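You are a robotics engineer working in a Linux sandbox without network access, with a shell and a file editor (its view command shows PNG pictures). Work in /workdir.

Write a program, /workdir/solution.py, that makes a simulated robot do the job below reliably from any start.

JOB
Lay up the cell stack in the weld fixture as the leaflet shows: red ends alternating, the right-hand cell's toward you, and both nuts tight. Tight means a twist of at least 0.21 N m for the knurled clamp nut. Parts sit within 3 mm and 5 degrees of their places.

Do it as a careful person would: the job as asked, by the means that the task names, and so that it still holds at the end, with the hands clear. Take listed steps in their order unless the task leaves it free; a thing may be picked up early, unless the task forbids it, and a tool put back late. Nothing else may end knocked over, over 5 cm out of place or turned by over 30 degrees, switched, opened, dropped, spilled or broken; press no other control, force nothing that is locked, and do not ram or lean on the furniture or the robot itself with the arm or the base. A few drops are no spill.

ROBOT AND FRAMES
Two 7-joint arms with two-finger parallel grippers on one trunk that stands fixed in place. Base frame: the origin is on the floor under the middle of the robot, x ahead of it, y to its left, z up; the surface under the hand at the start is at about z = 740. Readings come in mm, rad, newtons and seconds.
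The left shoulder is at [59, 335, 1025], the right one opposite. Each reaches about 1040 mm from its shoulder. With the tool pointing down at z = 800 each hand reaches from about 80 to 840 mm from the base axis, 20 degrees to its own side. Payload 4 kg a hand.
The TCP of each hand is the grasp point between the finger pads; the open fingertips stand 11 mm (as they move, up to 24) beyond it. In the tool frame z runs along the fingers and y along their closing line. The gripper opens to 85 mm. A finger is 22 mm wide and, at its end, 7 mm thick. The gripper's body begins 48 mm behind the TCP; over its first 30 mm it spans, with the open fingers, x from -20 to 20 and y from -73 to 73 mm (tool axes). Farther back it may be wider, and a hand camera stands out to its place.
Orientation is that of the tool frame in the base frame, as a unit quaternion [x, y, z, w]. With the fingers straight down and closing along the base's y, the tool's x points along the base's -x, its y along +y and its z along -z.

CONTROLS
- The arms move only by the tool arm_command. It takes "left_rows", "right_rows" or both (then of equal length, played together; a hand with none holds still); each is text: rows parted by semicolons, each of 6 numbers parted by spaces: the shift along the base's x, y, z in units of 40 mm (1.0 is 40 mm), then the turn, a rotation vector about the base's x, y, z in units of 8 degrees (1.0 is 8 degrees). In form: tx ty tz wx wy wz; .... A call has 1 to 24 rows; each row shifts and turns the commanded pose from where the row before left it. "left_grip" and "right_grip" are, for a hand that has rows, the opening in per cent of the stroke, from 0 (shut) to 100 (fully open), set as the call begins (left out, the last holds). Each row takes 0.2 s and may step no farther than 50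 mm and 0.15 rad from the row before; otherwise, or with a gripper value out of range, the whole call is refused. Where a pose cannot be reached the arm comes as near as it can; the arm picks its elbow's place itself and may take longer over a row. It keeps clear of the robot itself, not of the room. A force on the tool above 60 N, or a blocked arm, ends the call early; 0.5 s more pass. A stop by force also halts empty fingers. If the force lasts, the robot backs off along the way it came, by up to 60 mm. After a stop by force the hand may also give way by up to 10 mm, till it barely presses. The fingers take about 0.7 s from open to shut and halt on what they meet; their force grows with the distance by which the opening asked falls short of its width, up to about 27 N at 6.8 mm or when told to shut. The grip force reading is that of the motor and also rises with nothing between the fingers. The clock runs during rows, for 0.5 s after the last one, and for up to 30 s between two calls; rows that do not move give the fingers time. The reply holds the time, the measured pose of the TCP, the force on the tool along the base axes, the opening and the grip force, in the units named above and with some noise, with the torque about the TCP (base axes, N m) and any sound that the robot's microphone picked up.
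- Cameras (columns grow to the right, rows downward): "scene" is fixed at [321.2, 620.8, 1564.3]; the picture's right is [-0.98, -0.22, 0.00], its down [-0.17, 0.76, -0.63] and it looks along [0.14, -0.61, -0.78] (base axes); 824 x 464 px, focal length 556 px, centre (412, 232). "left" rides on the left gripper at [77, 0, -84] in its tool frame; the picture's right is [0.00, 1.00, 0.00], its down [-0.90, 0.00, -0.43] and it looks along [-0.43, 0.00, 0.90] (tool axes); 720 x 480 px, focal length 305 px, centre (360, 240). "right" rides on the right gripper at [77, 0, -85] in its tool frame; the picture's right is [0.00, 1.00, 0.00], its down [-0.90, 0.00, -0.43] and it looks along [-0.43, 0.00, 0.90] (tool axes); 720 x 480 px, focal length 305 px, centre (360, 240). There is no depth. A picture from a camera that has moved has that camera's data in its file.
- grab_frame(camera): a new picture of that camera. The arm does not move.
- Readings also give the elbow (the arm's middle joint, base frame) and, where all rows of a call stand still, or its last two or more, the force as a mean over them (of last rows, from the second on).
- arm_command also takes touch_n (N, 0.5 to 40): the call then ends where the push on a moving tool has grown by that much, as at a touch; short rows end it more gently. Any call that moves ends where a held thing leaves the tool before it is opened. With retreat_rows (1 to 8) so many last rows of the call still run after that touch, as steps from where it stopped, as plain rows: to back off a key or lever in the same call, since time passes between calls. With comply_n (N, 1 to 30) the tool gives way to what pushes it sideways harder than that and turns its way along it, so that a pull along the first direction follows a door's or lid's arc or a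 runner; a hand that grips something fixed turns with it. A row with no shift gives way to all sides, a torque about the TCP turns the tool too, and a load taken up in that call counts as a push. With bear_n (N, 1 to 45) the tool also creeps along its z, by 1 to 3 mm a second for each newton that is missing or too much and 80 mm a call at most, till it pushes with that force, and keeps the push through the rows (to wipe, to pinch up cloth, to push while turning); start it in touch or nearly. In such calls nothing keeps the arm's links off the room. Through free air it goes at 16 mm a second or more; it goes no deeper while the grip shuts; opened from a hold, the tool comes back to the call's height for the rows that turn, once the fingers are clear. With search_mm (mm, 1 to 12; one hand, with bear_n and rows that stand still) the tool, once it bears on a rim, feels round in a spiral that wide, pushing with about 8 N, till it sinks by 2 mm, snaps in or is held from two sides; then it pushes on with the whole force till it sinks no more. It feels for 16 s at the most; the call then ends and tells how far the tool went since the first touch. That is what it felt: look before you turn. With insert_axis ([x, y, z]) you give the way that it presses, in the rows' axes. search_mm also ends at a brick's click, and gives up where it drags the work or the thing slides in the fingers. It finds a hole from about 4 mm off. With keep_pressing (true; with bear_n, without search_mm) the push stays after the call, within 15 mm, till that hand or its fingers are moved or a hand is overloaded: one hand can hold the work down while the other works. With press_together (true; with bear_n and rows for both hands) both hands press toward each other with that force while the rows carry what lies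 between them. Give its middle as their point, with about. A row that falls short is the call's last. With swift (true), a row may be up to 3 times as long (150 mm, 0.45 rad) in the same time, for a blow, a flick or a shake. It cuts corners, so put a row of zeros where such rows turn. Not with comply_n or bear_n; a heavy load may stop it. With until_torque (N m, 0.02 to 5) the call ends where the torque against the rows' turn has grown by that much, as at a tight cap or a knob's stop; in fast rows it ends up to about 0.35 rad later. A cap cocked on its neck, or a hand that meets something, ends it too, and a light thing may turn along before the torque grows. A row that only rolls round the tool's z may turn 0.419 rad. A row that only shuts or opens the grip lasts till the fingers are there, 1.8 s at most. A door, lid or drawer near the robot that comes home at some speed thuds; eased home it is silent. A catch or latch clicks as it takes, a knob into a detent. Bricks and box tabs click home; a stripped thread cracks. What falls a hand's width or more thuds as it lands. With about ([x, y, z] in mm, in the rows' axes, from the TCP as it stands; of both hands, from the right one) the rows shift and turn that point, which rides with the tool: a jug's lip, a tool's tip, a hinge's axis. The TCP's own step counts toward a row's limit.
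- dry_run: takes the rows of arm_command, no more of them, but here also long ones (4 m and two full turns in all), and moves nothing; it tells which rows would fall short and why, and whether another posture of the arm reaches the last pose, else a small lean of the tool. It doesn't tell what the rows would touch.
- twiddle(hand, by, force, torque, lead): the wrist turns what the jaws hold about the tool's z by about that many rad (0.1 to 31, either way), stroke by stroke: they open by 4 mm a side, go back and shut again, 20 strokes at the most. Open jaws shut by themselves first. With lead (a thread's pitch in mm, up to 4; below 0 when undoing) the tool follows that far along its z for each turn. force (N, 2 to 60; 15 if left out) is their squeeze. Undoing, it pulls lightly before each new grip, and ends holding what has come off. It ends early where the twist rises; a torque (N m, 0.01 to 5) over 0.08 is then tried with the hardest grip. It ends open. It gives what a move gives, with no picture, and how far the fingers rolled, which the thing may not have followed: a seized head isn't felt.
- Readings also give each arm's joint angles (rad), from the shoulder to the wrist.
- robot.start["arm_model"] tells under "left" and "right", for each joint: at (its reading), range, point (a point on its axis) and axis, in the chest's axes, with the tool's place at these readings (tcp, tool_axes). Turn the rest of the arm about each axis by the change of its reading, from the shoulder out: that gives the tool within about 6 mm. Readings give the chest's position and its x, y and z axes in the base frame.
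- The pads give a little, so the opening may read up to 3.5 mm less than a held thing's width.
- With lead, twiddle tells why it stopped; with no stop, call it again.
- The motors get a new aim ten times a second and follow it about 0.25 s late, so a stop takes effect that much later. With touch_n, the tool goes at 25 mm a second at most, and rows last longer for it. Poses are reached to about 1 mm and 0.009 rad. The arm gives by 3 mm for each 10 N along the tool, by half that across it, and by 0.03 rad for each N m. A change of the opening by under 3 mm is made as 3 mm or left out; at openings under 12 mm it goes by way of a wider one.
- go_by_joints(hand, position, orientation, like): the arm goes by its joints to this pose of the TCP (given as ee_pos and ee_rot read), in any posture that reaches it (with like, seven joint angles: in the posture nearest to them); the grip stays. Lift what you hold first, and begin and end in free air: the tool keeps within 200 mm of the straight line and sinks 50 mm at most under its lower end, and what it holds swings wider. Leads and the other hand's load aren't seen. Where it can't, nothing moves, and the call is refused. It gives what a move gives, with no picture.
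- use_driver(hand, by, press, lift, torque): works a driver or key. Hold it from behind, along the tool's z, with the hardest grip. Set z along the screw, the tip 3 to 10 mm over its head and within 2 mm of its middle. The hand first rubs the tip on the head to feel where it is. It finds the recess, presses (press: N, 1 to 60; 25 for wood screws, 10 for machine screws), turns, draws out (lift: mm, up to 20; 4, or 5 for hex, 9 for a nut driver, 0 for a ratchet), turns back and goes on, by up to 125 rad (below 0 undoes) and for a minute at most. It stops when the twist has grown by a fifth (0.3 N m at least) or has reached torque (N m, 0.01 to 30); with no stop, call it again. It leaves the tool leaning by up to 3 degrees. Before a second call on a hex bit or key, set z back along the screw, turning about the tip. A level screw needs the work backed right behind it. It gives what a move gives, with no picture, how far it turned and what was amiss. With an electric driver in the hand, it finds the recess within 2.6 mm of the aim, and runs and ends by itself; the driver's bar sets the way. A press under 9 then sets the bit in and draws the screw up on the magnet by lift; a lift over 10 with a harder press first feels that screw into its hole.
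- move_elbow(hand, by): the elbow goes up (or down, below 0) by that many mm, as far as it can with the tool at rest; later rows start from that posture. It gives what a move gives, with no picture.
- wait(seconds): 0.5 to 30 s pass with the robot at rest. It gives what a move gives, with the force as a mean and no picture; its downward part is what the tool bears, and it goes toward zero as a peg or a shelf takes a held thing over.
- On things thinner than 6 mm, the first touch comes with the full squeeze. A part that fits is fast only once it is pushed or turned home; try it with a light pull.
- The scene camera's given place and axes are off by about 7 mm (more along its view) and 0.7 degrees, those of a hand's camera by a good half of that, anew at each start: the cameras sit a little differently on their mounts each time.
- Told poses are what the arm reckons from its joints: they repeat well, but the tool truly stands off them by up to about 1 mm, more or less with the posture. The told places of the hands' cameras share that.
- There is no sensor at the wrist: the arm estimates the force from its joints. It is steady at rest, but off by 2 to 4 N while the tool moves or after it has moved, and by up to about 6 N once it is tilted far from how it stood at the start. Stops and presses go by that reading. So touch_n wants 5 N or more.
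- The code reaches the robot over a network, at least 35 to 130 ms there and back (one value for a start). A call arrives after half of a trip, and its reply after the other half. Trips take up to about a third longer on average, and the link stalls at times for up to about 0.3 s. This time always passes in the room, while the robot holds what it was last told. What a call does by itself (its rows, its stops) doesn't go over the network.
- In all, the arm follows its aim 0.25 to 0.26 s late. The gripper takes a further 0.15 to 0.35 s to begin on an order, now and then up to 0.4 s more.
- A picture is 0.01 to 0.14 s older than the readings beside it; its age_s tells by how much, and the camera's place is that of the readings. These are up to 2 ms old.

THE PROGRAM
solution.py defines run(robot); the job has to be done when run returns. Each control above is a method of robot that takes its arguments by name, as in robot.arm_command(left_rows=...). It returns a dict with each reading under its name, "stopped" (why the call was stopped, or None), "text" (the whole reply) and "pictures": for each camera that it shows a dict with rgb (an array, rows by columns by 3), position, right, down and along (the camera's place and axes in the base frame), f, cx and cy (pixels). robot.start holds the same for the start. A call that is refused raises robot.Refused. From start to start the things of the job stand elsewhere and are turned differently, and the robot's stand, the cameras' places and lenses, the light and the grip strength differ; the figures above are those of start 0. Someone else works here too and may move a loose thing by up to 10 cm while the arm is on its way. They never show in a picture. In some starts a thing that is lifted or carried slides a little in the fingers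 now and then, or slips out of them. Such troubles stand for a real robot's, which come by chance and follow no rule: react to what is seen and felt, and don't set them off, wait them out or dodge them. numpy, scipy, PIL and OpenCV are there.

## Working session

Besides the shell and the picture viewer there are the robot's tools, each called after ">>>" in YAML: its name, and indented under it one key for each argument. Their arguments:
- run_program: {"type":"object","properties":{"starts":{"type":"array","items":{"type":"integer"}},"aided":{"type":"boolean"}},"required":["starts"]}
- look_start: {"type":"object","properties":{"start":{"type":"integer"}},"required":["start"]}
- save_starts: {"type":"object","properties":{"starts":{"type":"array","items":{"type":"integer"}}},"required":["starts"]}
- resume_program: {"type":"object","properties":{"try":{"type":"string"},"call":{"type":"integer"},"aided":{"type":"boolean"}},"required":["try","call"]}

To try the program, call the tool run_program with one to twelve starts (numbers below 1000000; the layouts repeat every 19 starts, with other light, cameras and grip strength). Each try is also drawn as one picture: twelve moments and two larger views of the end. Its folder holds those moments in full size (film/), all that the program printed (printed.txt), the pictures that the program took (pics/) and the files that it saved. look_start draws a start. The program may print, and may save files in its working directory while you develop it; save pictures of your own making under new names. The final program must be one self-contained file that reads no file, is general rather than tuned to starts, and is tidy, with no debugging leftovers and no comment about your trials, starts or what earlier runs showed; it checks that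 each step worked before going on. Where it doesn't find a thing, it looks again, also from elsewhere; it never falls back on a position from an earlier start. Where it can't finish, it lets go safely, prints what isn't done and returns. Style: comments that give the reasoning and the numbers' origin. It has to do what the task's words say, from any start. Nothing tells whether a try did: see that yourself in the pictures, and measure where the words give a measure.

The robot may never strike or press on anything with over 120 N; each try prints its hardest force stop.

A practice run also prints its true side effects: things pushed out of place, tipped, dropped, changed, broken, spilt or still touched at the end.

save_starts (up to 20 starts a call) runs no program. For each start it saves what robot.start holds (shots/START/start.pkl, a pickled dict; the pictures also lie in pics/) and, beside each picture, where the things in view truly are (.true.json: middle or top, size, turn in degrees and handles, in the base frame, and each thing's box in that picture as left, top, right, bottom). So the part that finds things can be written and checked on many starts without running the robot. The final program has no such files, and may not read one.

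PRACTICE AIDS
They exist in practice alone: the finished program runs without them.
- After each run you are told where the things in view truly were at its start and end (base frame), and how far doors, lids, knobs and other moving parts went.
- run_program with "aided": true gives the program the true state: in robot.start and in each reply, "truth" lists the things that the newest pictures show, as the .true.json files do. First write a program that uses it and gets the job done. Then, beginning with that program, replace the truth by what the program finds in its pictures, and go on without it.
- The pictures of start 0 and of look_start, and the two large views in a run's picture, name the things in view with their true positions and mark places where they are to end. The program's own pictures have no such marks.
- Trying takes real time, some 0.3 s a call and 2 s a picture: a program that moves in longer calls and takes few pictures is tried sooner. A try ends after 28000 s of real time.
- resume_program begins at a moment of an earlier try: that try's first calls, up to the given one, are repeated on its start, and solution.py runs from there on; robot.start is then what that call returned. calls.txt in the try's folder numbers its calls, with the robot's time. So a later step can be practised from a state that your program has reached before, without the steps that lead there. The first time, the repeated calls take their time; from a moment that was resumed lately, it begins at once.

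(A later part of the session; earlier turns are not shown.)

```bash
cd /workdir/dev; cat p10_core.py p20_shape.py p30_kinds.py
```

```text
import copy
import itertools
import math

import cv2
import numpy as np
from scipy.spatial.transform import Rotation

X, Y, Z = np.eye(3)


# ---------------------------------------------------------------- poses (4 x 4, mm)

def pose(at=(0, 0, 0), yaw=0.0, pitch=0.0, roll=0.0):
    """A pose from a place and angles in degrees about z, then the new y, then the new x."""
    T = np.eye(4)
    T[:3, :3] = Rotation.from_euler('ZYX', [yaw, pitch, roll], degrees=True).as_matrix()
    T[:3, 3] = at
    return T


def nudge(six):
    """A small pose from a shift (mm) and a rotation vector (degrees)."""
    T = np.eye(4)
    T[:3, :3] = cv2.Rodrigues(np.radians(np.array(six[3:6], float)))[0]
    T[:3, 3] = six[:3]
    return T


def inv(T):
    out = np.eye(4)
    out[:3, :3] = T[:3, :3].T
    out[:3, 3] = -T[:3, :3].T @ T[:3, 3]
    return out


def carry(T, points):
    return np.asarray(points, float) @ T[:3, :3].T + T[:3, 3]


def shifted(T, by):
    """The pose moved along the base axes."""
    out = T.copy()
    out[:3, 3] += by
    return out


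def turn_of(T):
    """The rotation vector of a pose, in degrees."""
    return Rotation.from_matrix(T[:3, :3]).as_rotvec(degrees=True)


def yaw_of(T):
    return math.degrees(math.atan2(-T[0, 1], T[1, 1]))


def tilt_of(T):
    return math.degrees(math.acos(np.clip(T[2, 2], -1, 1)))


def wrap(angle, period=360.0):
    return (angle + period / 2) % period - period / 2


def norm(v):
    return float(np.linalg.norm(v))


def unit(v):
    return np.asarray(v, float) / norm(v)


# ---------------------------------------------------------------- shapes and edge fitting

class Shape:
    """The edges of a thing that show in pictures, and the solids that hide things behind it."""

    def __init__(self, step=3.0):
        self.step = step
        self.rows = np.zeros((0, 4, 3))     # point, tangent, normals of the two faces
        self.boxes = []                     # (low corner, high corner)
        self.rods = []                      # upright: (x, y, radius, z0, z1, outline shows)

    def _add(self, points, tangents, face_a, face_b):
        parts = np.broadcast_arrays(points, tangents, face_a, face_b)
        self.rows = np.concatenate([self.rows, np.stack(parts, 1)])

    def edge(self, a, b, face_a, face_b):
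        a, b = np.array(a, float), np.array(b, float)
        count = max(3, round(norm(b - a) / self.step))
        along = (np.arange(count)[:, None] + 1) / (count + 1)
        self._add(a + along * (b - a), unit(b - a), face_a, face_b)

    def frame(self, x, y, z, half_x, half_y):
        """The outline of a level rectangle that is seen from above."""
        for s in (-1, 1):
            self.edge((x - half_x, y + s * half_y, z), (x + half_x, y + s * half_y, z), Z, Z)
            self.edge((x + s * half_x, y - half_y, z), (x + s * half_x, y + half_y, z), Z, Z)

    def ring(self, x, y, z, radius):
        a = np.linspace(0, 2 * np.pi, max(12, round(6.3 * radius / self.step)), endpoint=False)
        out = np.stack([np.cos(a), np.sin(a), 0 * a], 1)
        self._add(np.array([x, y, z]) + radius * out, np.cross(Z, out), Z, Z)

    def solid(self, low, high):
        self.boxes.append((np.minimum(low, high).astype(float), np.maximum(low, high).astype(float)))

    def block(self, low, high):
        """A solid box with its twelve edges."""
        self.solid(low, high)
        ends, axes = np.array(self.boxes[-1]), np.eye(3)
        for i, j, k in ((0, 1, 2), (1, 2, 0), (2, 0, 1)):
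            for sj, sk in itertools.product((0, 1), repeat=2):
                a, b = ends.copy()
                a[j] = b[j] = ends[sj, j]
                a[k] = b[k] = ends[sk, k]
                self.edge(a, b, axes[j] * (2 * sj - 1), axes[k] * (2 * sk - 1))

    def rod(self, x, y, radius, z0, z1, outline=True):
        self.rods.append((x, y, radius, z0, z1, outline))

    def facing(self, eye):
        """Points and tangents of the edges that face an eye, all in the shape's own frame."""
        points, tangents, face_a, face_b = self.rows.transpose(1, 0, 2)
        to_eye = eye - points
        keep = ((to_eye * face_a).sum(1) > 0) | ((to_eye * face_b).sum(1) > 0)
        points, tangents = [points[keep]], [tangents[keep]]
        for x, y, radius, z0, z1, outline in self.rods:
            far = math.hypot(eye[0] - x, eye[1] - y)
            if outline and far > 2 * radius:
                z = np.arange(z0 + 2, z1 - 1, self.step)
                for side in (-1, 1):
                    a = math.atan2(eye[1] - y, eye[0] - x) + side * math.acos(radius / far)
                    points.append(np.c_[x + radius * math.cos(a) + 0 * z, y + radius * math.sin(a) + 0 * z, z])
                    tangents.append(np.tile(Z, (len(z), 1)))
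        return np.concatenate(points), np.concatenate(tangents)

    def hides(self, eye, points, grow):
        """Which points lie behind the solids (grown by so many mm), seen from the eye."""
        ray = points - eye
        ray = np.where(np.abs(ray) < 1e-9, 1e-9, ray)
        end = 1 - (1.0 + 2 * max(grow, 0)) / np.linalg.norm(ray, axis=1)
        hidden = np.zeros(len(points), bool)
        for low, high in self.boxes:
            a, b = (low - grow - eye) / ray, (high + grow - eye) / ray
            hidden |= np.maximum(np.minimum(a, b).max(1), 0) < np.minimum(np.maximum(a, b).min(1), end)
        for x, y, radius, z0, z1, _ in self.rods:
            off, flat = eye[:2] - (x, y), (ray[:, :2] ** 2).sum(1)
            mid = -(ray[:, :2] @ off) / flat
            half = np.sqrt(np.maximum(mid ** 2 - (off @ off - (radius + grow) ** 2) / flat, 0))
            a, b = (z0 - grow - eye[2]) / ray[:, 2], (z1 + grow - eye[2]) / ray[:, 2]
            hidden |= (np.maximum(np.maximum(mid - half, np.minimum(a, b)), 0)
                       < np.minimum(np.minimum(mid + half, np.maximum(a, b)), end))
        return hidden


def solids(placed):
    """The solids of some (shape, pose) pairs as boxes: middles, axes (as rows), half sizes."""
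    boxes = [(T, np.array(low), np.array(high)) for shape, T in placed for low, high in shape.boxes
             + [((x - r, y - r, z0), (x + r, y + r, z1)) for x, y, r, z0, z1, _ in shape.rods]]
    return (np.array([carry(T, (low + high) / 2) for T, low, high in boxes]),
            np.array([T[:3, :3].T for T, _, _ in boxes]),
            np.array([(high - low) / 2 for _, low, high in boxes]))


def moved(boxes, T):
    return carry(T, boxes[0]), boxes[1] @ T[:3, :3].T, boxes[2]


def bounds(boxes):
    """The low and high corners of the upright box round each of the boxes."""
    half = (np.abs(boxes[1]) * boxes[2][..., None]).sum(1)
    return boxes[0] - half, boxes[0] + half


def gap(a, b, enough=40.0):
    """The least distance between two sets of boxes (below 0: they overlap), by the 15 axes
    along which a pair of boxes can be apart. It may come out short, never long."""
    (low_a, high_a), (low_b, high_b) = bounds(a), bounds(b)
    i, j = np.nonzero(np.maximum(low_a[:, None] - high_b, low_b - high_a[:, None]).max(2) < enough)
    across = np.cross(a[1][i, :, None], b[1][j, None]).reshape(-1, 9, 3)
    axes = np.concatenate([a[1][i], b[1][j], across / (np.linalg.norm(across, axis=2, keepdims=True) + 1e-9)], 1)
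    apart = np.abs(axes @ (b[0][j] - a[0][i])[..., None])[..., 0]
    for boxes, k in ((a, i), (b, j)):
        apart -= (np.abs(axes @ boxes[1][k].transpose(0, 2, 1)) * boxes[2][k, None]).sum(2)
    return apart.max(1).min(initial=enough)


class Edges:
    """The edges in one picture that may belong to a shape: the three strongest steps of
    colour on a short line across each of its visible edge points."""

    def __init__(self, view, shape, T, reach, others=()):
        eye = view.camera[:3, 3]
        local_eye = carry(inv(T), eye)
        points, tangents = shape.facing(local_eye)
        world = carry(T, points)
        keep = view.shows(world, 3) & ~shape.hides(local_eye, points, -0.3)
        for other, where in others:
            back = inv(where)
            keep[keep] = ~other.hides(carry(back, eye), carry(back, world[keep]), 0.8)
        world, self.points = world[keep], points[keep]
        start = view.project(world)
        along = view.project(world + 0.5 * tangents[keep] @ T[:3, :3].T) - start
        along /= np.maximum(np.linalg.norm(along, axis=1, keepdims=True), 1e-9)
        self.normals = along[:, ::-1] * (1, -1)
        self.found = self.strength = np.zeros((0, 3))
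        if not len(start):
            return
        # Half-pixel steps across the edge, averaged over 3 px along it against the grain.
        across = np.arange(-reach - 1.5, reach + 1.6, 0.5)
        line = start[:, None] + across[:, None] * self.normals[:, None]
        profile = sum(view.sample(line + s * along[:, None]) for s in (-1.2, 0, 1.2)) / 3
        slope = np.linalg.norm(profile[:, 2:] - profile[:, :-2], axis=2)
        left, mid, right = slope[:, :-2], slope[:, 1:-1], slope[:, 2:]
        peaks = np.where((mid >= left) & (mid > right), mid, 0)
        place = across[2:-2] + 0.25 * (left - right) / np.minimum(left - 2 * mid + right, -1e-6)
        best = np.argsort(-peaks, axis=1)[:, :3]
        peaks = np.take_along_axis(peaks, best, 1)
        # A sharpened picture rings beside each edge, so weak steps next to strong ones count little.
        self.strength = peaks ** 2 / (peaks ** 2 + 8 ** 2 + (0.4 * peaks[:, :1]) ** 2)
        self.found = np.take_along_axis(place, best, 1) + (start * self.normals).sum(1)[:, None]

    def across(self, view, T):
        return (view.project(carry(T, self.points)) * self.normals).sum(1)


def fit(scene, spread, reaches, start=None):
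    """Finds the numbers x for which scene(x), a list of (view, shape, pose, what may hide it),
    lies on the pictures' edges. spread tells how far each number may be from 0, and reaches how
    many pixels are searched in each round. Gives x and, for each entry, how well each of its
    visible edge points is met (0 to 1)."""
    spread = np.array(spread, float)
    x = np.zeros(len(spread)) if start is None else np.array(start, float)
    for reach in reaches:
        edges = [Edges(view, shape, T, reach, others) for view, shape, T, others in scene(x)]

        def across(numbers):
            return np.concatenate([e.across(view, T) for e, (view, _, T, _) in zip(edges, scene(numbers))])

        found = np.concatenate([e.found for e in edges])
        strength = np.concatenate([e.strength for e in edges])
        base = across(x)
        slopes = np.stack([(across(x + d) - base) / 0.01 for d in 0.01 * np.eye(len(x))], 1)
        step = np.zeros(len(x))
        # Each point is drawn to the steps near it; "near" narrows as the fit closes in.
        for width in np.geomspace(0.6 * reach, max(0.6, 0.2 * reach), 8):
            miss = found - (base + slopes @ step)[:, None]
            like = strength * np.exp(-0.5 * (miss / width) ** 2)
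            share = like / (like.sum(1, keepdims=True) + 0.15)
            # Neighbouring points share their errors, so each counts as good to 1.5 px only.
            weight, pull = share.sum(1) / 1.5 ** 2, (share * miss).sum(1) / 1.5 ** 2
            step += np.linalg.solve(slopes.T @ (slopes * weight[:, None]) + np.diag(spread ** -2),
                                    slopes.T @ pull - (x + step) / spread ** 2)
        x = x + step
    miss = found - across(x)[:, None]
    met = (strength * np.exp(-0.5 * (miss / 0.8) ** 2)).max(1, initial=0)
    return x, np.split(met, np.cumsum([len(e.points) for e in edges])[:-1])


# ---------------------------------------------------------------- the things of the job
# Sizes in mm, measured by fitting these shapes to close pictures. Each thing's frame is under
# the middle of its foot; in the finished stack its axes are the fixture's (x away from the
# robot, y to the left), or those turned by half a turn.

class Kind(Shape):
    """A sort of thing: its shape, and the patches of colour by which it is first spotted."""

    def __init__(self, name, count, height, period, step):
        super().__init__(step)
        self.name, self.count, self.height = name, count, height
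        self.period = period        # the turn (degrees) after which it looks the same; 0: round
        self.patches = []           # (colour, points); the search starts from the very first point

    def paint(self, colour, xs, ys, z):
        self.patches.append((colour, np.array([(x, y, z) for x in xs for y in ys], float)))

    def paint_ring(self, colour, half_x, half_y, z):
        a = np.radians(np.arange(15, 360, 30))
        self.patches.append((colour, np.c_[half_x * np.cos(a), half_y * np.sin(a), z + 0 * a]))


PITCH = 30.33           # of the cells and the separators' slots
PLATE_Y = 63.4          # the pressure plates' slots
STUD_Y = 96.0
TERMINAL_X = 55.0
FLOOR, COMB_TOP, STUD_TOP = 14.0, 62.0, 128.0


def make_fixture():
    kind = Kind('weld fixture', 1, STUD_TOP, 180, 3.0)
    kind.frame(0, 0, 13.5, 96.4, 116.4)
    kind.solid((-96.4, -116.4, 0), (96.4, 116.4, 13.5))
    for a in (-1, 1):
        # The combs' walls are upright to 58.3; above that their teeth are chamfered.
        kind.solid((a * 74.8, -80, 0), (a * 92, 80, 58.3))
        kind.solid((a * 77.3, -78, 58.3), (a * 89.5, 78, COMB_TOP))
        kind.edge((a * 92, -80, 58.3), (a * 92, 80, 58.3), a * X, a * X)
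        kind.edge((a * 92, -80, FLOOR), (a * 92, 80, FLOOR), a * X, a * X)
        for b in (-1, 1):
            kind.ring(a * 86, b * 106, 14.35, 3.7)
            kind.edge((a * 74.8, b * 80, 58.3), (a * 92, b * 80, 58.3), Z, b * Y)
            kind.edge((a * 92, b * 80, FLOOR), (a * 92, b * 80, 58.3), a * X, b * Y)
            for tooth in ((2, PITCH - 2), (PITCH + 2, 59), (68, 80)):
                for z in (FLOOR, 58.3):
                    kind.edge(*[(a * 74.8, b * y, z) for y in tooth], -a * X, -a * X)
                for y in tooth:
                    kind.edge((a * 74.8, b * y, FLOOR), (a * 74.8, b * y, 58.3), -a * X, -a * X)
        kind.rod(0, a * STUD_Y, 7, FLOOR, 104)
        kind.rod(0, a * STUD_Y, 4, 104, STUD_TOP)
        kind.ring(0, a * STUD_Y, 104, 7)
        kind.ring(0, a * STUD_Y, STUD_TOP, 3.3)
    for a in (-1, 1):
        kind.paint('cream', (a * 84,), (15, -15, 45, -45, 74, -74), COMB_TOP)
        kind.paint('slate', (-75, -55, -35, 35, 55, 75), (a * 109,), FLOOR)
        kind.paint('no slate', (-70, -45, 45, 70), (a * 124,), FLOOR)
    kind.paint('slate', (-30, 0, 30), (-50, 0, 50), FLOOR)
    return kind


def make_leaflet():
    """An A3 tent card, 424 wide, that leans back by 30 degrees from its foot line."""
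    kind = Kind('leaflet', 1, 260, 360, 6.0)
    kind.edge((0, -212, 0), (0, 212, 0), Z, Z)
    for z in range(0, 260, 20):
        kind.solid((0.577 * z, -215, z), (200, 215, z + 20))
    for a in (-1, 1):
        kind.edge((0, a * 212, 0), (75, a * 212, 130), Z, Z)
        kind.paint('pale', (4,), a * np.arange(20, 210, 25), 7)
        kind.paint('bench', (-8,), a * np.arange(20, 210, 25), 0)
        kind.paint('no pale', (5, 15), (a * 226,), 10)
    return kind


def make_sheet(name, count, thickness, height, colour):
    kind = Kind(name, count, height, 180, 2.0)
    kind.block((-80, -thickness / 2, 0), (80, thickness / 2, height))
    # Only the top edge spans the whole length when it is seen from above.
    for a in (-1, 1):
        kind.paint(colour, (a * 73, a * 77), (0,), height)
        kind.paint('no ' + colour, (a * 85, a * 90), (0,), height)
    kind.paint(colour, np.arange(-60, 61, 20), (0,), height)
    return kind


def make_cell():
    """Its x points to the red end."""
    kind = Kind('cell', 4, 92.3, 360, 2.0)
    kind.block((-73.7, -13.1, 0), (73.7, 13.1, 92.3))
    kind.frame(0, 0, 92.3, 10.2, 5.1)
    for a, colour in ((1, 'red'), (-1, 'dark')):
        kind.frame(a * TERMINAL_X, 0, 95.4, 10.2, 8.6)
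        kind.solid((a * 44.9, -8.6, 92.3), (a * 65.3, 8.6, 95.4))
        kind.edge((a * 24.4, -12, 92.3), (a * 24.4, 12, 92.3), Z, Z)
        kind.paint(colour, (a * 28, a * 40.5, a * 69.5), (-8, 8), 92.3)
        kind.paint('pale', (a * 51, a * 59), (-4, 4), 95.4)
    kind.paint('pale', (-19, -8, 8, 19), (-8, 0, 8), 92.3)
    return kind


def make_carrier():
    kind = Kind('busbar carrier', 1, 25.5, 360, 2.5)
    kind.solid((-74, -66, 0), (74, 66, 8))
    kind.solid((-14.7, -110, 0), (14.7, 110, 8))
    kind.solid((-9.5, -48, 8), (9.5, 48, 25.5))
    kind.frame(0, 0, 25.2, 9.2, 48)
    kind.frame(-30.5, -46.2, 8, 8.7, 12.15)             # the red label
    kind.frame(-TERMINAL_X, 0, 8, 13.27, 27.3)
    kind.paint('red', (-36, -25), (-54.5, -38), 8)
    kind.paint('dark', (-4, 4), (-40, -15, 15, 40), 25.5)
    kind.paint('dark', (-28, 32), (-25, 0, 25), 8)
    for a in (-1, 1):
        kind.edge((a * 74, -66, 8), (a * 74, 66, 8), Z, Z)
        kind.edge((-14.7, a * 110, 8), (14.7, a * 110, 8), Z, Z)
        kind.ring(0, a * STUD_Y, 8, 4.8)
        for b in (-1, 1):
            kind.edge((b * 14.7, a * 66, 8), (b * 74, a * 66, 8), Z, Z)
            kind.edge((b * 14.7, a * 66, 8), (b * 14.7, a * 110, 8), Z, Z)
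        kind.frame(TERMINAL_X, a * PITCH, 8, 13.27, 27.3)
        kind.frame(-TERMINAL_X, a * 1.5 * PITCH, 8, 13.27, 11.85)
        kind.paint('dark', (-10, 10), (a * 78, a * 104), 8)
        kind.paint('bench', (a * TERMINAL_X,), (-45, -15, 15, 45), 4)
    return kind


def make_nut():
    kind = Kind('clamp nut', 2, 15.5, 0, 1.5)
    kind.ring(0, 0, 14.7, 14.6)
    kind.ring(0, 0, 14.7, 4.4)
    kind.rod(0, 0, 15, 6, 14.7)
    kind.paint_ring('brass', 10, 10, 15)
    kind.paint_ring('no brass', 25, 25, 10)
    kind.paint_ring('bench', 27, 27, 8)
    return kind


def make_lug(name, colour):
    kind = Kind(name, 1, 22.2, 180, 1.2)
    kind.frame(0, 0, 2.1, 11.9, 10.4)
    kind.solid((-11.9, -10.4, 0), (11.9, 10.4, 2))
    kind.rod(0, 0, 7.9, 2.1, 20.3)
    kind.ring(0, 0, 20.3, 7.9)
    kind.ring(0, 0, 22.2, 4)
    kind.paint_ring(colour, 6.2, 6.2, 19)
    kind.paint('metal', (0,), (0,), 22.2)
    kind.paint('metal', (-9.5, 9.5), (-8, 8), 2)
    kind.paint_ring('bench', 24, 24, 6)
    return kind


def make_bridge():
    kind = Kind('bridge busbar', 3, 20, 180, 1.5)
    kind.frame(0, 0, 2.5, 12.1, 26.2)
    kind.solid((-12.1, -26.2, 0), (12.1, 26.2, 2.4))
    kind.block((-12, -8, 2.5), (12, 8, 18))
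    kind.paint('orange', (0, -8, 8), (0, -4, 4), 19)
    for a in (-1, 1):
        kind.paint('metal', (-8, 0, 8), (a * 17, a * 23), 2.5)
    kind.paint_ring('bench', 24, 38, 5)
    return kind


FIXTURE, LEAFLET = make_fixture(), make_leaflet()
SEPARATOR = make_sheet('separator', 3, 3, 80, 'yellow')
PLATE = make_sheet('pressure plate', 2, 8, 84, 'pale')
CELL, CARRIER, NUT, BRIDGE = make_cell(), make_carrier(), make_nut(), make_bridge()
RED_LUG, BLACK_LUG = make_lug('red pole lug', 'red'), make_lug('black pole lug', 'dark')
PARTS = (CELL, CARRIER, SEPARATOR, PLATE, BRIDGE, NUT, RED_LUG, BLACK_LUG)      # large ones first


def fingertip(width):
    """How far the fingertips stand beyond the TCP: the fingers swing on links 57 mm long."""
    return math.sqrt(57.15 ** 2 - (37.6 - (85 - width) / 2) ** 2) - 32


def make_fingers(width):
    """The fingers and their links at an opening, in the tool frame."""
    shape, tip, half = Shape(2.0), fingertip(width), width / 2
    shape.solid((-20, -40, -90), (20, 40, -52))
    for a in (-1, 1):
        for half_x, y0, y1, z0, z1 in ((11, half, half + 7.5, tip - 7, tip),
                                       (11, half, half + 12, tip - 41, tip - 7),
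                                       (13.5, half, half + 21, tip - 46, tip - 41),
                                       (13.5, half, half + 31, tip - 62, tip - 46),
                                       (18, half / 2, 62 + width / 7, -100, tip - 58)):
            shape.solid((-half_x, a * y0, z0), (half_x, a * y1, z1))
    return shape


def make_gripper(width):
    """The fingers with the gripper's body, the camera and the wrist."""
    shape = make_fingers(width)
    shape.solid((-55, -45, -130), (45, 45, -80))
    shape.solid((60, -25, -125), (102, 25, -80))
    shape.solid((-55, -55, -310), (88, 55, -125))
    return shape


def make_open_pads():
    """The edges of the open fingers that show their place to the hand's own camera."""
    shape = Shape(1.0)
    for a in (-1, 1):
        shape.edge((-11, a * 42.55, -24), (-11, a * 42.55, 8), -a * Y, -a * Y)
        shape.edge((-8, a * 42.55, 11), (8, a * 42.55, 11), -a * Y, -a * Y)
        shape.edge((11, a * 43.9, -26.5), (11, a * 48.8, -26.5), X, X)
        for y in (43.9, 48.8):
            shape.edge((11, a * y, -26.5), (11, a * y, 7), X, X)
    return shape
```

```bash
cd /workdir/dev; cat p40_view.py p50_hand.py p60_bench.py
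```

```text
# ---------------------------------------------------------------- pictures

BENCH_Z = 740.0

# The hand camera in the tool frame, as the task gives it.
MOUNT = pose((76.85, 0, -84.55), pitch=-25.48) @ pose(yaw=90)

# Ranges of log(red / green), log(blue / green) and log(brightest / 128), taken from samples
# of each material in pictures whose light is evened out on the green bench mat.
COLOURS = {'bench': ((-0.45, -0.12), (-0.33, -0.04), (-0.8, 0.5)),
           'slate': ((-0.55, -0.05), (0.0, 0.45), (-0.8, 0.8)),
           'cream': ((-0.06, 0.2), (-0.3, 0.08), (0.05, 9)),
           'pale': ((-0.12, 0.18), (-0.2, 0.18), (-0.2, 9)),
           'dark': ((-0.15, 0.25), (-0.2, 0.28), (-9, 0.0)),
           'red': ((0.35, 9), (-0.2, 9), (-9, 9)),
           'orange': ((0.28, 9), (-9, -0.3), (-9, 9)),
           'yellow': ((-0.1, 0.32), (-9, -0.25), (-9, 9)),
           'brass': ((-0.08, 0.28), (-1.3, 0.0), (-0.4, 9)),
           'metal': ((-0.06, 0.85), (-1.3, 0.0), (-0.4, 9))}


class View:
    """One picture of a hand's camera."""

    def __init__(self, picture, width, errors):
        self.f = picture['f']
        self.centre = np.array([picture['cx'], picture['cy']]) - 0.5
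        self.told = pose(picture['position'])
        axes = np.transpose([picture['right'], picture['down'], picture['along']])
        self.told[:3, :3] = Rotation.from_matrix(axes).as_matrix()
        self.correct(errors)
        self.image = cv2.GaussianBlur(np.asarray(picture['rgb'], np.float32), (0, 0), 0.7)
        self.size = np.array(self.image.shape[1::-1])
        self.maps = {}
        # The mat is the only green thing; scaling it to one value takes out exposure and cast.
        some = self.image[::4, ::4].reshape(-1, 3)
        mat = some[(some[:, 1] > 1.12 * some[:, 0]) & (some[:, 1] > 1.03 * some[:, 2]) & (some[:, 1] > 40)]
        if len(mat) > 200:
            self.image *= np.float32((100, 128, 108) / np.median(mat, 0))
        self.open = np.ones(self.image.shape[:2], np.uint8)
        for low, high in make_fingers(width).boxes:
            corners = self.project(carry(self.tool, list(itertools.product(*zip(low - 1, high + 1)))))
            cv2.fillConvexPoly(self.open, cv2.convexHull(np.round(corners).astype(np.int32)), 0)

    def correct(self, errors):
        """Takes in what the told figures are off by: the camera on its mount (6 numbers), the
        fingers (3) and the whole arm (3)."""
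        told = shifted(self.told, errors[9:12])
        self.camera, self.tool = told @ nudge(errors[:6]), told @ inv(MOUNT) @ pose(errors[6:9])
        self.back = inv(self.camera)

    def project(self, points):
        seen = carry(self.back, points)
        return self.centre + self.f * seen[..., :2] / np.maximum(seen[..., 2:], 1)

    def on_plane(self, pixels, z):
        """Where the rays through these pixels meet a level plane."""
        rays = np.c_[(pixels - self.centre) / self.f, np.ones(len(pixels))] @ self.camera[:3, :3].T
        return self.camera[:3, 3] + rays * (z - self.camera[2, 3]) / np.minimum(rays[:, 2:], -1e-3)

    def read(self, image, pixels, margin=0):
        """An image's values at these pixels, 0 outside of it."""
        inside = ((pixels >= margin) & (pixels <= self.size - 1 - margin)).all(-1)
        index = (np.where(inside[..., None], pixels, 0) + 0.5).astype(np.int32)
        return image[index[..., 1], index[..., 0]] * inside

    def shows(self, points, margin=0):
        """Which points are in the picture and not behind the fingers."""
        return self.read(self.open, self.project(points), margin) > 0

    def looks_down_on(self, points, degrees):
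        """Which points are seen at no more than this angle from straight above."""
        ray = self.camera[:3, 3] - points
        return ray[..., 2] > np.linalg.norm(ray, axis=-1) * math.cos(math.radians(degrees))

    def sample(self, pixels):
        pixels = pixels.astype(np.float32)
        return cv2.remap(self.image, pixels[..., 0], pixels[..., 1], cv2.INTER_CUBIC,
                         borderMode=cv2.BORDER_REPLICATE)

    def colour(self, name):
        """How well each pixel fits a colour, from 0 to 1; 'no red' is the opposite of 'red'."""
        if not self.maps:
            red, green, blue = cv2.split(np.log(self.image + 4))
            tones = (red - green, blue - green, np.maximum(np.maximum(red, green), blue) - math.log(132))
            for key, ranges in COLOURS.items():
                inside = [np.minimum(tone - low, high - tone) for tone, (low, high) in zip(tones, ranges)]
                self.maps[key] = np.clip(0.5 + np.minimum.reduce(inside) / 0.08, 0, 1)
        if name not in self.maps:
            self.maps[name] = 1 - self.maps[name[3:]]
        return self.maps[name]


def colour_match(view, kind, places, turn):
    """How well the picture's colours fit a thing, turned by the pose `turn`, at each of these
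    places: a product over its patches, in which one wrong patch leaves a quarter."""
    score = np.ones(len(places))
    for colour, points in kind.patches:
        left = np.flatnonzero(score > 0.4)
        pixels = view.project(places[left, None] + points @ turn[:3, :3].T)
        shown = view.read(view.open, pixels)
        fitting = (view.read(view.colour(colour), pixels) * shown).sum(1)
        # A patch that is out of sight counts as doubtful, not as wrong.
        score[left] *= (0.004 + (fitting + 0.003) / (shown.sum(1) + 0.01)) ** 0.25
    return score


def colour_at(view, kind, T):
    return colour_match(view, kind, T[None, :3, 3], T)[0]


def guesses(view, kind, z, yaws, most):
    """The likeliest upright poses of a thing with its foot at height z, by colour alone: each
    pixel of its first colour is taken for its first point, at each of the turns."""
    colour, anchor = kind.patches[0][0], kind.patches[0][1][0]
    radius = max(np.abs(points[:, :2]).max() for _, points in kind.patches)
    grain = 4.0 if kind.count == 1 and radius > 115 else 2.0
    rows, columns = np.nonzero(view.colour(colour) * view.open > 0.4)
    spots = view.on_plane(np.c_[columns, rows], z + anchor[2])
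    spots = spots[view.looks_down_on(spots, 65 if grain > 2 else 52)]
    spots = spots[np.unique(np.round(spots[:, :2] / grain) @ (1, 1e4), return_index=True)[1]]
    places, scores = [], []
    for yaw in yaws:
        places.append(spots - carry(pose(yaw=yaw), anchor))
        scores.append(colour_match(view, kind, places[-1], pose(yaw=yaw)))
    places, scores, turns = np.concatenate(places), np.concatenate(scores), np.repeat(yaws, len(spots))
    found = []
    while len(found) < most and scores.max(initial=0) > 0.45:
        best = scores.argmax()
        off, turn = np.linalg.norm(places - places[best], axis=1), wrap(turns - turns[best], kind.period or 360)
        # Colours fit over a range of poses; its middle is the best guess.
        weight = np.exp((scores - scores[best]) / 0.02) * (off < 6 * grain) * (np.abs(turn) < 40)
        weight /= weight.sum()
        found.append((scores[best], pose(weight @ places, turns[best] + weight @ turn)))
        scores[off < 8 * grain] = 0
    return found


# ---------------------------------------------------------------- the arms

class Trouble(Exception):
    """A step did not work out as it should."""


DOWN = pose(pitch=180)
WRIST = 309.5           # from the TCP back to the middle of the wrist (arm_model)
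ARM = 720.0             # shoulder to wrist is 735 with the elbow straight; the rest is kept in hand
OPEN = 85.0


def stance(numbers):
    """A tool pose from its place, its lean (a level rotation vector) and its turn, in degrees."""
    return nudge([*numbers[:5], 0]) @ pose(yaw=numbers[5]) @ DOWN


class Hand:
    """One arm. Its aim is kept in the frame of its own camera's pictures, so that what is seen
    can be commanded directly, whatever the told poses are off by."""

    def __init__(self, robot, side):
        self.robot, self.side = robot, side
        self.sign = 1 if side == 'left' else -1
        self.shoulder = np.array([59, 335 * self.sign, 1025.0])
        # The last joint allows about 15 degrees of turn one way and 295 the other, mirrored.
        self.mid_yaw = 140.0 * self.sign
        self.errors = np.zeros(12)          # see View.correct
        self.told_error = np.zeros(3)
        self.note(robot.start)
        self.aim = self.tool

    def note(self, reply):
        self.reply = reply
        self.width = reply[self.side + '_width']
        self.force = np.array(reply[self.side + '_wrist_force'], float)

    @property
    def tool(self):
        """The measured pose of the TCP."""
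        T = pose(self.reply[self.side + '_ee_pos'] + self.told_error)
        T[:3, :3] = Rotation.from_quat(self.reply[self.side + '_ee_rot']).as_matrix()
        return T

    def numbers(self, T):
        """The inverse of stance, with the turn counted within the last joint's range."""
        axis = np.cross(-Z, T[:3, 2])
        lean = axis / max(norm(axis), 1e-9) * math.degrees(math.atan2(norm(axis), -T[2, 2]))
        yaw = yaw_of(nudge([0, 0, 0, *-lean]) @ T)
        return np.array([*T[:3, 3], *lean[:2], self.mid_yaw + wrap(yaw - self.mid_yaw)])

    def slack(self, T):
        """By how many mm a tool pose is within the arm's length."""
        return ARM - norm(T[:3, 3] - WRIST * T[:3, 2] - self.shoulder)

    def in_reach(self, T):
        """The pose leant about the TCP, wrist toward the shoulder, till the arm is long enough."""
        axis = unit(np.cross(T[:3, 2], T[:3, 3] - self.shoulder))
        for lean in range(60):
            leant = T.copy()
            leant[:3, :3] = nudge([0, 0, 0, *axis * lean])[:3, :3] @ T[:3, :3]
            if self.slack(leant) >= 0:
                break
        return leant

    def path(self, goals, pace):
        """Poses, one for each row, from the aim through the goals. A leg starts and ends
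        gently; a row is at most pace mm long, and turns by a fifth as many degrees."""
        poses = [self.aim]
        for goal in goals:
            a, b = self.numbers(poses[-1]), self.numbers(goal)
            length = max(norm(b[:3] - a[:3]), 5 * norm(b[3:] - a[3:])) / pace
            count = math.ceil(length) + (2 if length > 1.3 else 1)
            steps = np.minimum(np.minimum(np.arange(count), np.arange(count)[::-1]) + 1, 2)
            poses += [stance(a + (b - a) * share) for share in np.cumsum(steps) / steps.sum()]
        return poses

    @staticmethod
    def rows(poses):
        return ';'.join(' '.join('%.6f' % n for n in (*(b[:3, 3] - a[:3, 3]) / 40, *turn_of(b @ inv(a)) / 8))
                        for a, b in zip(poses, poses[1:]))

    def command(self, poses, width=None, **options):
        """Plays the poses as rows. Tells whether they ran to their end."""
        if width is not None:
            options[self.side + '_grip'] = float(np.clip(100 * width / OPEN, 0, 100))
        for i in range(0, len(poses) - 1, 24):
            part = poses[i:i + 25]
            self.note(self.robot.arm_command(**{self.side + '_rows': self.rows(part)}, **options))
            self.aim = part[-1]
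            if self.reply['stopped']:
                self.aim = self.tool
                return False
        return True

    def move(self, *goals, pace=40.0, width=None):
        """Goes through free air, and checks that it got there."""
        if not self.command(self.path(goals, pace), width):
            raise Trouble('the %s arm was stopped: %s' % (self.side, self.reply['stopped']))
        miss = inv(self.aim) @ self.tool
        if norm(miss[:3, 3]) > 8 or norm(turn_of(miss)) > 3:
            self.aim = self.tool
            raise Trouble('the %s arm fell short of its aim' % self.side)

    def feel(self, goal, force=7.0, pace=4.0):
        """Goes slowly toward a pose, and tells whether it touched something on the way."""
        return not self.command(self.path([goal], pace), touch_n=force)

    def grip(self, width):
        self.command([self.aim] * 2, width)

    def allows(self, goals):
        """Asks the robot whether its joints can follow a way through these poses."""
        poses = self.path(goals, 400.0)
        return 'fall short' not in self.robot.dry_run(**{self.side + '_rows': self.rows(poses[:25])})['text']

    def picture(self):
        view = View(self.robot.grab_frame(camera=self.side)['pictures'][self.side], self.width, self.errors)
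        self.told_error = self.told_error + view.tool[:3, 3] - self.tool[:3, 3]
        self.aim = view.tool
        return view

    def overlooking(self, target, height, yaw, lean=0.0):
        """A pose from which the camera, so many mm above a point, has it in the open part of its
        picture, between the fingers and the near edge."""
        T = pose(yaw=yaw) @ pose(pitch=-lean) @ DOWN
        sight = T[:3, :3] @ MOUNT[:3, :3] @ (0, -0.25, 1)
        return self.in_reach(shifted(T, target + sight * height / sight[2] - T[:3, :3] @ MOUNT[:3, 3]))


# ---------------------------------------------------------------- what is where

def settle(views, kind, T, spread, reach, others=(), about=None):
    """Fits a thing's pose to the edges that lie within so many mm of it in some pictures. spread
    tells how far it may shift and turn in the frame `about` (its top, unless given). Gives the
    pose and the share of its visible edges that are met."""
    about = T @ pose((0, 0, kind.height)) if about is None else about
    rest = inv(about) @ T
    pixels = max(3.0, reach * views[-1].f / norm(about[:3, 3] - views[-1].camera[:3, 3]))
    reaches = np.geomspace(pixels, 2, 2 + int(math.log2(pixels / 1.5)))
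    x, met = fit(lambda x: [(view, kind, about @ nudge(x) @ rest, others) for view in views], spread, reaches)
    return about @ nudge(x) @ rest, met[-1].sum() / (len(met[-1]) + 5)


def calibrate(views, T):
    """From pictures of the fixture at about T, taken from three sides with the fingers open:
    the errors of camera and fingers, the fixture's pose, and how well the edges are met."""
    pads, unmasked = make_open_pads(), copy.copy(views[0])
    unmasked.open = np.ones_like(unmasked.open)

    def scene(x, with_pads):
        for view in (*views, unmasked):
            view.correct(np.r_[x[:9], 0, 0, 0])
        return ([(view, FIXTURE, T @ nudge(x[9:]), ()) for view in views]
                + [(unmasked, pads, unmasked.tool, ())] * with_pads)

    # The fingers are so near that they only come within reach of the fit in its second part.
    spread = (4, 4, 6, 0.5, 0.5, 0.5, 0.7, 0.7, 0.7, 6, 6, 1, 0.1, 0.1, 3)
    x, _ = fit(lambda x: scene(x, False), spread, (14, 8, 4))
    x, met = fit(lambda x: scene(x, True), spread, (6, 3, 2), x)
    return x[:9], T @ nudge(x[9:]), min(m.sum() / (len(m) + 5) for m in met)


def loose_spread(kind):
    """Tall things may lean in or on a rack; low ones lie flat."""
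    if kind.height > 50:
        return 5, 5, 4, 2.5, 1.5, 5
    return 4, 4, 1.5, 0.3, 0.3, 15 if kind.period else 1e-3


def sightings(view, kind, others):
    """Things of a kind in one picture, as (score, pose). True ones score 0.55 to 0.8 where they
    are seen well, look-alikes up to 0.4."""
    # Between two turns that are tried, the farthest patch moves by about 6 mm.
    radius = max(np.abs(points[:, :2]).max() for _, points in kind.patches)
    yaws = np.linspace(0, kind.period, max(1, math.ceil(kind.period * radius / 340)), endpoint=False)
    foot = BENCH_Z + {SEPARATOR: 6, PLATE: 6, CELL: 3}.get(kind, 0)     # the racks' floors are 6 mm up
    found = []
    for _, T in guesses(view, kind, foot, yaws, kind.count + 2):
        # A lug's foot is nearly square, so colours can't tell its turn.
        turns = (0, 45, 90, 135) if kind in (RED_LUG, BLACK_LUG) else (0,)
        T, edges = max((settle([view], kind, T @ pose(yaw=turn), loose_spread(kind), 6, others) for turn in turns),
                       key=lambda result: result[1])
        found.append((edges * colour_at(view, kind, T), T))
    return found


class Thing:
    def __init__(self, kind, T, loose=True):
        self.kind, self.pose, self.loose = kind, T, loose

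    @property
    def top(self):
        return carry(self.pose, (0, 0, self.kind.height))


class Bench:
    """All that is known to stand on the bench, and where its mat has been seen bare."""

    GRID = np.stack(np.meshgrid(np.arange(150, 1050, 4.0), np.arange(-700, 700, 4.0), [BENCH_Z], indexing='ij'), -1)

    def __init__(self):
        self.things = []
        self.bare = np.zeros(self.GRID.shape[:2], bool)

    def of(self, kind):
        return [thing for thing in self.things if thing.kind is kind]

    def others(self, but=None):
        return [(thing.kind, thing.pose) for thing in self.things if thing is not but]

    def bare_share(self, points):
        """How many of these points lie over mat that has been seen."""
        index = np.round((points[:, :2] - self.GRID[0, 0, 0, :2]) / 4).astype(int)
        return self.bare[tuple(np.clip(index, 0, np.array(self.bare.shape) - 1).T)].mean()

    def judges(self, view, thing):
        """Whether a picture would have to show a thing well, if it is still there."""
        points = carry(thing.pose, np.concatenate([points for _, points in thing.kind.patches]))
        shown = view.shows(points, 5)
        for shape, T in self.others(thing):
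            shown &= ~shape.hides(carry(inv(T), view.camera[:3, 3]), carry(inv(T), points), 1.0)
        return shown.mean() > 0.9 and view.looks_down_on(thing.top, 40)

    def check(self, view, thing):
        """Follows a thing that is where it was, within a few mm, and forgets one that is not."""
        T, edges = settle([view], thing.kind, thing.pose, loose_spread(thing.kind), 4, self.others(thing))
        if edges * colour_at(view, thing.kind, T) > 0.3:
            thing.pose = T
        else:
            self.things.remove(thing)

    def take_in(self, views):
        """Brings the record up to date from new pictures."""
        for view in views:
            points = self.GRID[:, :, 0]
            self.bare |= ((view.read(view.colour('bench') * view.open, view.project(points)) > 0.5)
                          & view.looks_down_on(points, 55))
            for thing in [thing for thing in self.things if thing.loose and self.judges(view, thing)]:
                self.check(view, thing)
        for kind in PARTS:
            if len(self.of(kind)) < kind.count:
                found = [one for view in views for one in sightings(view, kind, self.others())]
                for score, T in sorted(found, key=lambda one: -one[0]):
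                    if score > 0.48 and len(self.of(kind)) < kind.count and self.has_room(kind, T):
                        self.things.append(Thing(kind, T))

    def has_room(self, kind, T):
        """A new thing can't be inside a known one, nor be a second sighting of it."""
        top = carry(T, (0, 0, kind.height))
        return (all(norm(thing.top - top) > 20 for thing in self.things)
                and gap(solids([(kind, T)]), solids(self.others())) > -5)
```

```bash
cd /workdir/dev; cat lib.py build.py e4.py t12.py t14.py mont.py; cat ../v/layouts.txt | head -80
```

```text
import glob, os, pickle, json, time
HERE=os.path.dirname(os.path.abspath(__file__))
for f in sorted(glob.glob(HERE+'/p[0-9]*.py')): exec(compile(open(f).read(),f,'exec'))
np.set_printoptions(precision=2,suppress=True,linewidth=170)
def save(n,im): cv2.imwrite(n,np.ascontiguousarray(im[...,::-1]))
def vs(*ims):
    w=max(i.shape[1] for i in ims); return np.vstack([np.pad(i,((0,4),(0,w-i.shape[1]),(0,0))) for i in ims])
def hs(*ims):
    w=max(i.shape[0] for i in ims); return np.hstack([np.pad(i,((0,w-i.shape[0]),(0,4),(0,0))) for i in ims])
def overlay(v,items,zoom=2,pad=None,mask=False):
    im=np.clip(v.image,0,255).astype(np.uint8)
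    if mask: im[v.open==0]=im[v.open==0]//2+np.uint8([60,0,60])
    im=cv2.resize(im,None,fx=zoom,fy=zoom,interpolation=cv2.INTER_CUBIC); A=[np.zeros((0,2))]
    for shape,T,others in items:
        e=Edges(v,shape,T,2,others); uv=v.project(carry(T,e.points)); A.append(uv)
        met=(e.strength*np.exp(-.5*((e.found-e.across(v,T)[:,None])/.8)**2)).max(1,initial=0)
        for p,m in zip(uv,met): cv2.circle(im,tuple(np.round(((p+.5)*zoom-.5)*16).astype(int)),18,(0,255,0) if m>.4 else (255,0,255),-1,cv2.LINE_AA,4)
    A=np.concatenate(A)
    if pad is not None and len(A):
        lo=np.maximum(A.min(0)-pad,0).astype(int)*zoom; hi=(A.max(0)+pad).astype(int)*zoom; im=im[lo[1]:hi[1],lo[0]:hi[0]]
    return np.ascontiguousarray(im[::-1,::-1])
def shot(n):
    st=pickle.load(open(f'{HERE}/../shots/{n}/start.pkl','rb')); T={}
    for c in ('scene','left','right'):
        for t in json.load(open(f'{HERE}/../shots/{n}/pics/000_{c}.true.json'))['things']: T[(t['name'],tuple(t['centre']))]=t
    px=[t['centre'] for t in T.values() if t['name']=='pressure plate']; F=np.array([px[0][0]-45,(px[0][1]+px[1][1])/2+261,740])
    return st,list(T.values()),F
import glob,sys
parts=sorted(glob.glob('/workdir/dev/p[0-9]*.py'))
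src=''.join(open(f).read() for f in parts)
for extra in sys.argv[1:]: src+='\n\n'+open('/workdir/dev/'+extra).read()
open('/workdir/solution.py','w').write(src); compile(src,'s','exec'); print(len(src.splitlines()),'lines')
import pickle
def run(robot):
    np.set_printoptions(precision=1,suppress=True,linewidth=170)
    H={s:Hand(robot,s) for s in('left','right')}
    data=[]
    g0=robot.grab_frame
    def snap(h,tag):
        p=robot.grab_frame(camera=h.side)['pictures'][h.side]
        data.append(dict(tag=tag,hand=h.side,pic=p,width=h.width,read={k:v for k,v in h.reply.items() if k not in('pictures','text')}))
        print(tag,h.side,h.numbers(h.aim),np.round(h.reply[h.side+'_joint angles'],2).tolist(),'slack',round(h.slack(h.aim)))
    def go(h,T,tag):
        try:
            if not h.allows([T]): print('not allowed',tag)
            h.move(T)
        except Trouble as e: print('TROUBLE',e)
        snap(h,tag)
    def park(h): h.move(stance([330,h.sign*400,1050,0,0,h.sign*20]))
    best=[]
    for s,h in H.items():
        v=View(robot.start['pictures'][s],s,85,np.zeros(6),np.zeros(3))
        best+=guesses(v,FIXTURE,740,np.arange(-20,21,4),1)
    F=max(best,key=lambda b:b[0])[1]; f=F[:3,3]; print(f)
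    L,R=H['left'],H['right']
    park(L)
    s=-1
    for h,front,back in((R,(-60,-290),(-260,0)),(L,(170,400),(400,200))):
        s=h.sign
        for y in front: go(h,h.overlooking(f+[-150,y,0],320,s*5,-8),'front')
        go(h,h.overlooking(f+[40,270*s,50],290,s*5,0),'rack')
        for yaw,lean,ht in((5,15,260),(90,0,260),(180,-20,260)):
            go(h,h.overlooking(f+[0,0,30],ht,s*yaw,lean),'cal')
        for y in back[::-1]: go(h,h.overlooking(f+[120,y,0],320,s*180,-22),'back')
        park(h)
    pickle.dump(data,open('data.pkl','wb'))
from lib import *
import sys,re
NAMES={'prismatic cell':CELL,'pressure plate':PLATE,'insulating separator':SEPARATOR,'busbar carrier':CARRIER,'bridge busbar':BRIDGE,'black pole lug':BLACK_LUG,'red pole lug':RED_LUG,'knurled clamp nut':NUT}
def load(run):
    data=pickle.load(open(f'../runs/{run}/data.pkl','rb')); n=int(run.split('start')[1])%19; st,T,F=shot(n); F=F+[0,-1,0]; views=[]
    for side in('right','left'):
        V=[View(d['pic'],85,np.zeros(12)) for d in data if d['hand']==side and d['tag']=='cal']
        e,P,q=calibrate(V,guesses(V[2],FIXTURE,740,np.arange(-20,21,4),1)[0][1]); e=np.r_[e,F-P[:3,3]]; print(side,e,round(q,2))
        views+=[(d,e) for d in data if d['hand']==side]
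    return views,[(NAMES[t['name']],np.array(t['centre']),t['yaw']+90) for t in T],F
if __name__=='__main__':
  res=[]; tm={}
  for r in sys.argv[1:]:
    views,T,F=load(r)
    for i,(d,e) in enumerate(views):
        v=View(d['pic'],85,e)
        for k in PARTS:
            t=time.time(); S=sightings(v,k,(),k.count+1); tm[k.name]=tm.get(k.name,0)+time.time()-t
            for c,ed,P in S:
                mid=carry(P,[0,0,k.height/2]); best=min(((norm((mid-p)[:2]),j) for j,(kk,p,y) in enumerate(T) if kk is k))
                j=best[1]; res.append(dict(run=r,i=i,kind=k.name,c=c,e=ed,err=best[0],j=j,dyaw=wrap(yaw_of(P)-T[j][2],k.period or 1),pos=mid,rel=mid-F))
  pickle.dump(res,open('/tmp/res.pkl','wb')); print(tm)
from t12 import *
for r in sys.argv[1:]:
    views,T,F=load(r); t=time.time()
    V=[View(d['pic'],85,e) for d,e in views]
    B=Bench(); B.things.append(Thing(FIXTURE,pose(F),False))
    for v in V:
        g=guesses(v,LEAFLET,740,np.arange(-24,25,1.5),1)
        if g:
            P,e=settle([v],LEAFLET,g[0][1],(4,15,.1,.1,.1,2),8,B.others(),g[0][1]); print('   leaflet',round(g[0][0],2),round(e,2),P[:3,3]-F,round(yaw_of(P),1))
    print('t',time.time()-t); t=time.time()
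    B.take_in(V); print(r,'t',time.time()-t)
    for th in B.things[1:]:
        k=th.kind; mid=carry(th.pose,[0,0,k.height/2]); err,j=min(((norm((mid-p)[:2]),j) for j,(kk,p,y) in enumerate(T) if kk is k))
        print('  %-15s'%k.name,mid-T[j][1],'yaw %.1f tilt %.1f'%(wrap(yaw_of(th.pose)-T[j][2],k.period or 1),tilt_of(th.pose)))
    save(f'../v/bare_{r}.png',np.repeat(B.bare[::-1,::-1,None]*np.uint8(255),3,2))
import sys
from PIL import Image
# usage: mont.py out cols scale rot files...
out,cols,sc,rot=sys.argv[1],int(sys.argv[2]),float(sys.argv[3]),int(sys.argv[4])
ims=[Image.open(f).convert('RGB').rotate(rot,expand=True) for f in sys.argv[5:]]
ims=[i.resize((int(i.width*sc),int(i.height*sc)),Image.LANCZOS) for i in ims]
w=max(i.width for i in ims);h=max(i.height for i in ims)
W=Image.new('RGB',(w*cols,h*((len(ims)+cols-1)//cols)))
for k,i in enumerate(ims): W.paste(i,((k%cols)*w,(k//cols)*h))
W.save(out)
0 [496.2, 221.0, 1058.3] [504.6, -201.4, 1042.2] [0.1, -0.0, 1024.8] [0.0, 1.0, 0.0, 0.0] [556, 305, 305]
     black pole lug (503,74,751|20)
     bridge busbar (411,274,750|-160) (417,140,750|-61) (610,348,750|39)
     busbar carrier (460,-378,753|-84)
     insulating sep (642,-414,786|-90) (642,-376,786|-90) (642,-334,786|-90)
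     knurled clamp  (446,-43,748|-20)
     pressure plate (642,-455,788|-90) (642,-295,788|-90)
     prismatic cell (632,68,793|-90) (632,126,793|-90) (632,184,793|-90) (632,242,793|-90)
     red pole lug (395,17,751|-57)
1 [438.7, 137.5, 1111.4] [409.1, -210.1, 1090.6] [0.1, -0.0, 1024.9] [0.001, 1.0, 0.001, 0.0] [637, 305, 305]
     black pole lug (286,-4,751|89)
     bridge busbar (349,101,750|25) (362,159,750|17) (373,255,750|132)
     busbar carrier (354,-333,753|-93)
     insulating sep (542,-364,786|-90) (542,-326,786|-90) (542,-284,786|-90)
     knurled clamp  (316,-98,748|169)
     pressure plate (542,-405,788|-90) (542,-245,788|-90)
     prismatic cell (532,118,793|-90) (532,176,793|-90) (532,234,793|-90) (554,355,792|-24)
     red pole lug (283,212,751|40)
2 [426.6, 171.4, 1083.8] [460.1, -289.8, 1101.6] [-0.1, -0.1, 1024.6] [-0.001, 1.0, 0.0, 0.0] [492, 305, 305]
     black pole lug (497,201,751|-24)
     bridge busbar (466,41,750|85) (524,96,750|-120) (786,-96,750|145)
     busbar carrier (495,-438,753|-102)
     insulating sep (692,-363,786|-90) (692,-326,786|-90) (692,-283,786|-90)
     knurled clamp  (515,-36,748|-140)
     pressure plate (692,-405,788|-90) (692,-245,788|-90)
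     prismatic cell (600,392,787|-77) (667,74,787|-90) (682,176,793|-90) (682,234,793|-90)
     red pole lug (455,125,751|-40)
3 [429.6, 163.2, 1088.6] [457.6, -293.2, 1037.5] [-0.0, -0.0, 1024.9] [-0.001, 1.0, 0.0, 0.001] [546, 305, 305]
     black pole lug (510,81,751|120)
     bridge busbar (405,129,750|-77) (406,59,750|169) (488,216,750|20)
     busbar carrier (466,-401,753|-89)
     insulating sep (642,-414,786|-90) (642,-376,786|-90) (642,-334,786|-90)
     knurled clamp  (434,-60,748|-125)
     pressure plate (642,-455,788|-90) (642,-295,788|-90)
     prismatic cell (632,68,793|-90) (632,126,793|-90) (632,184,793|-90) (653,319,791|174)
     red pole lug (707,10,751|-170)
4 [430.9, 160.2, 1141.5] [506.6, -309.8, 1040.6] [-0.1, -0.0, 1024.7] [-0.003, 1.0, -0.002, -0.002] [491, 305, 305]
     black pole lug (504,-24,751|51)
     bridge busbar (455,164,750|122) (524,54,750|-173) (547,159,750|-145)
     busbar carrier (502,-409,753|-85)
     insulating sep (692,-413,786|-90) (692,-376,786|-90) (692,-333,786|-90)
     knurled clamp  (472,-123,748|51)
     pressure plate (692,-455,788|-90) (692,-295,788|-90)
     prismatic cell (648,380,787|-139) (682,68,793|-90) (682,126,793|-90) (682,184,793|-90)
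     red pole lug (441,-48,751|-123)
5 [446.3, 109.9, 1108.4] [419.6, -345.7, 1129.8] [-0.1, -0.1, 1024.8] [0.0, 1.0, 0.0, 0.0] [591, 305, 305]
     black pole lug (371,43,751|101)
     bridge busbar (362,-94,750|-87) (437,-6,750|-115) (443,142,750|-132)
     busbar carrier (392,-420,753|-90)
     insulating sep (592,-464,786|-90) (592,-426,786|-90) (592,-384,786|-90)
     knurled clamp  (358,-31,748|-91)
     pressure plate (592,-505,788|-90) (592,-345,788|-90)
     prismatic cell (582,18,793|-90) (582,76,793|-90) (582,134,793|-90) (582,192,793|-90)
     red pole lug (708,-113,751|-172)
6 [453.7, 72.9, 1071.8] [453.2, -300.6, 1111.7] [0.1, 0.1, 1024.7] [0.0, 1.0, 0.0, -0.001] [623, 305, 305]
     black pole lug (489,76,751|-57)
     bridge busbar (415,47,750|80) (425,140,750|54) (516,317,750|21)
     busbar carrier (453,-431,753|-85)
     insulating sep (642,-414,786|-90) (642,-376,786|-90) (642,-334,786|-90)
     knurled clamp  (376,-131,748|74)
     pressure plate (642,-455,788|-90) (642,-295,788|-90)
     prismatic cell (632,68,793|-90) (632,126,793|-90) (632,184,793|-90) (632,242,793|-90)
     red pole lug (406,-56,751|-80)
7 [437.5, 141.4, 1100.3] [426.3, -172.5, 1112.8] [0.0, -0.0, 1024.8] [0.0, 1.0, 0.0, 0.0] [514, 305, 305]
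     black pole lug (498,296,751|-75)
     bridge busbar (420,48,750|-71) (447,222,750|-158) (680,390,750|-103)
     busbar carrier (498,-336,753|-87)
     insulating sep (692,-363,786|-90) (692,-326,786|-90) (692,-283,786|-90)
     knurled clamp  (521,-4,748|167)
     pressure plate (692,-405,788|-90) (692,-245,788|-90)
     prismatic cell (682,118,793|-90) (682,176,793|-90) (682,234,793|-90) (780,345,787|3)
     red pole lug (501,121,751|79)
8 [432.0, 155.2, 1136.0] [397.8, -231.0, 1117.0] [0.0, -0.1, 1024.7] [0.001, 1.0, -0.001, 0.0] [524, 305, 305]
     black pole lug (546,97,751|38)
     bridge busbar (486,121,750|39) (489,-81,750|-24) (768,57,750|-110)
     busbar carrier (501,-356,753|87)
     insulating sep (692,-363,786|-90) (692,-326,786|-90) (692,-283,786|-90)
     knurled clamp  (476,48,748|-4)
     pressure plate (692,-405,788|-90) (692,-245,788|-90)
     prismatic cell (682,118,793|-90) (682,176,793|-90) (682,234,793|-90) (877,253,787|88)
```

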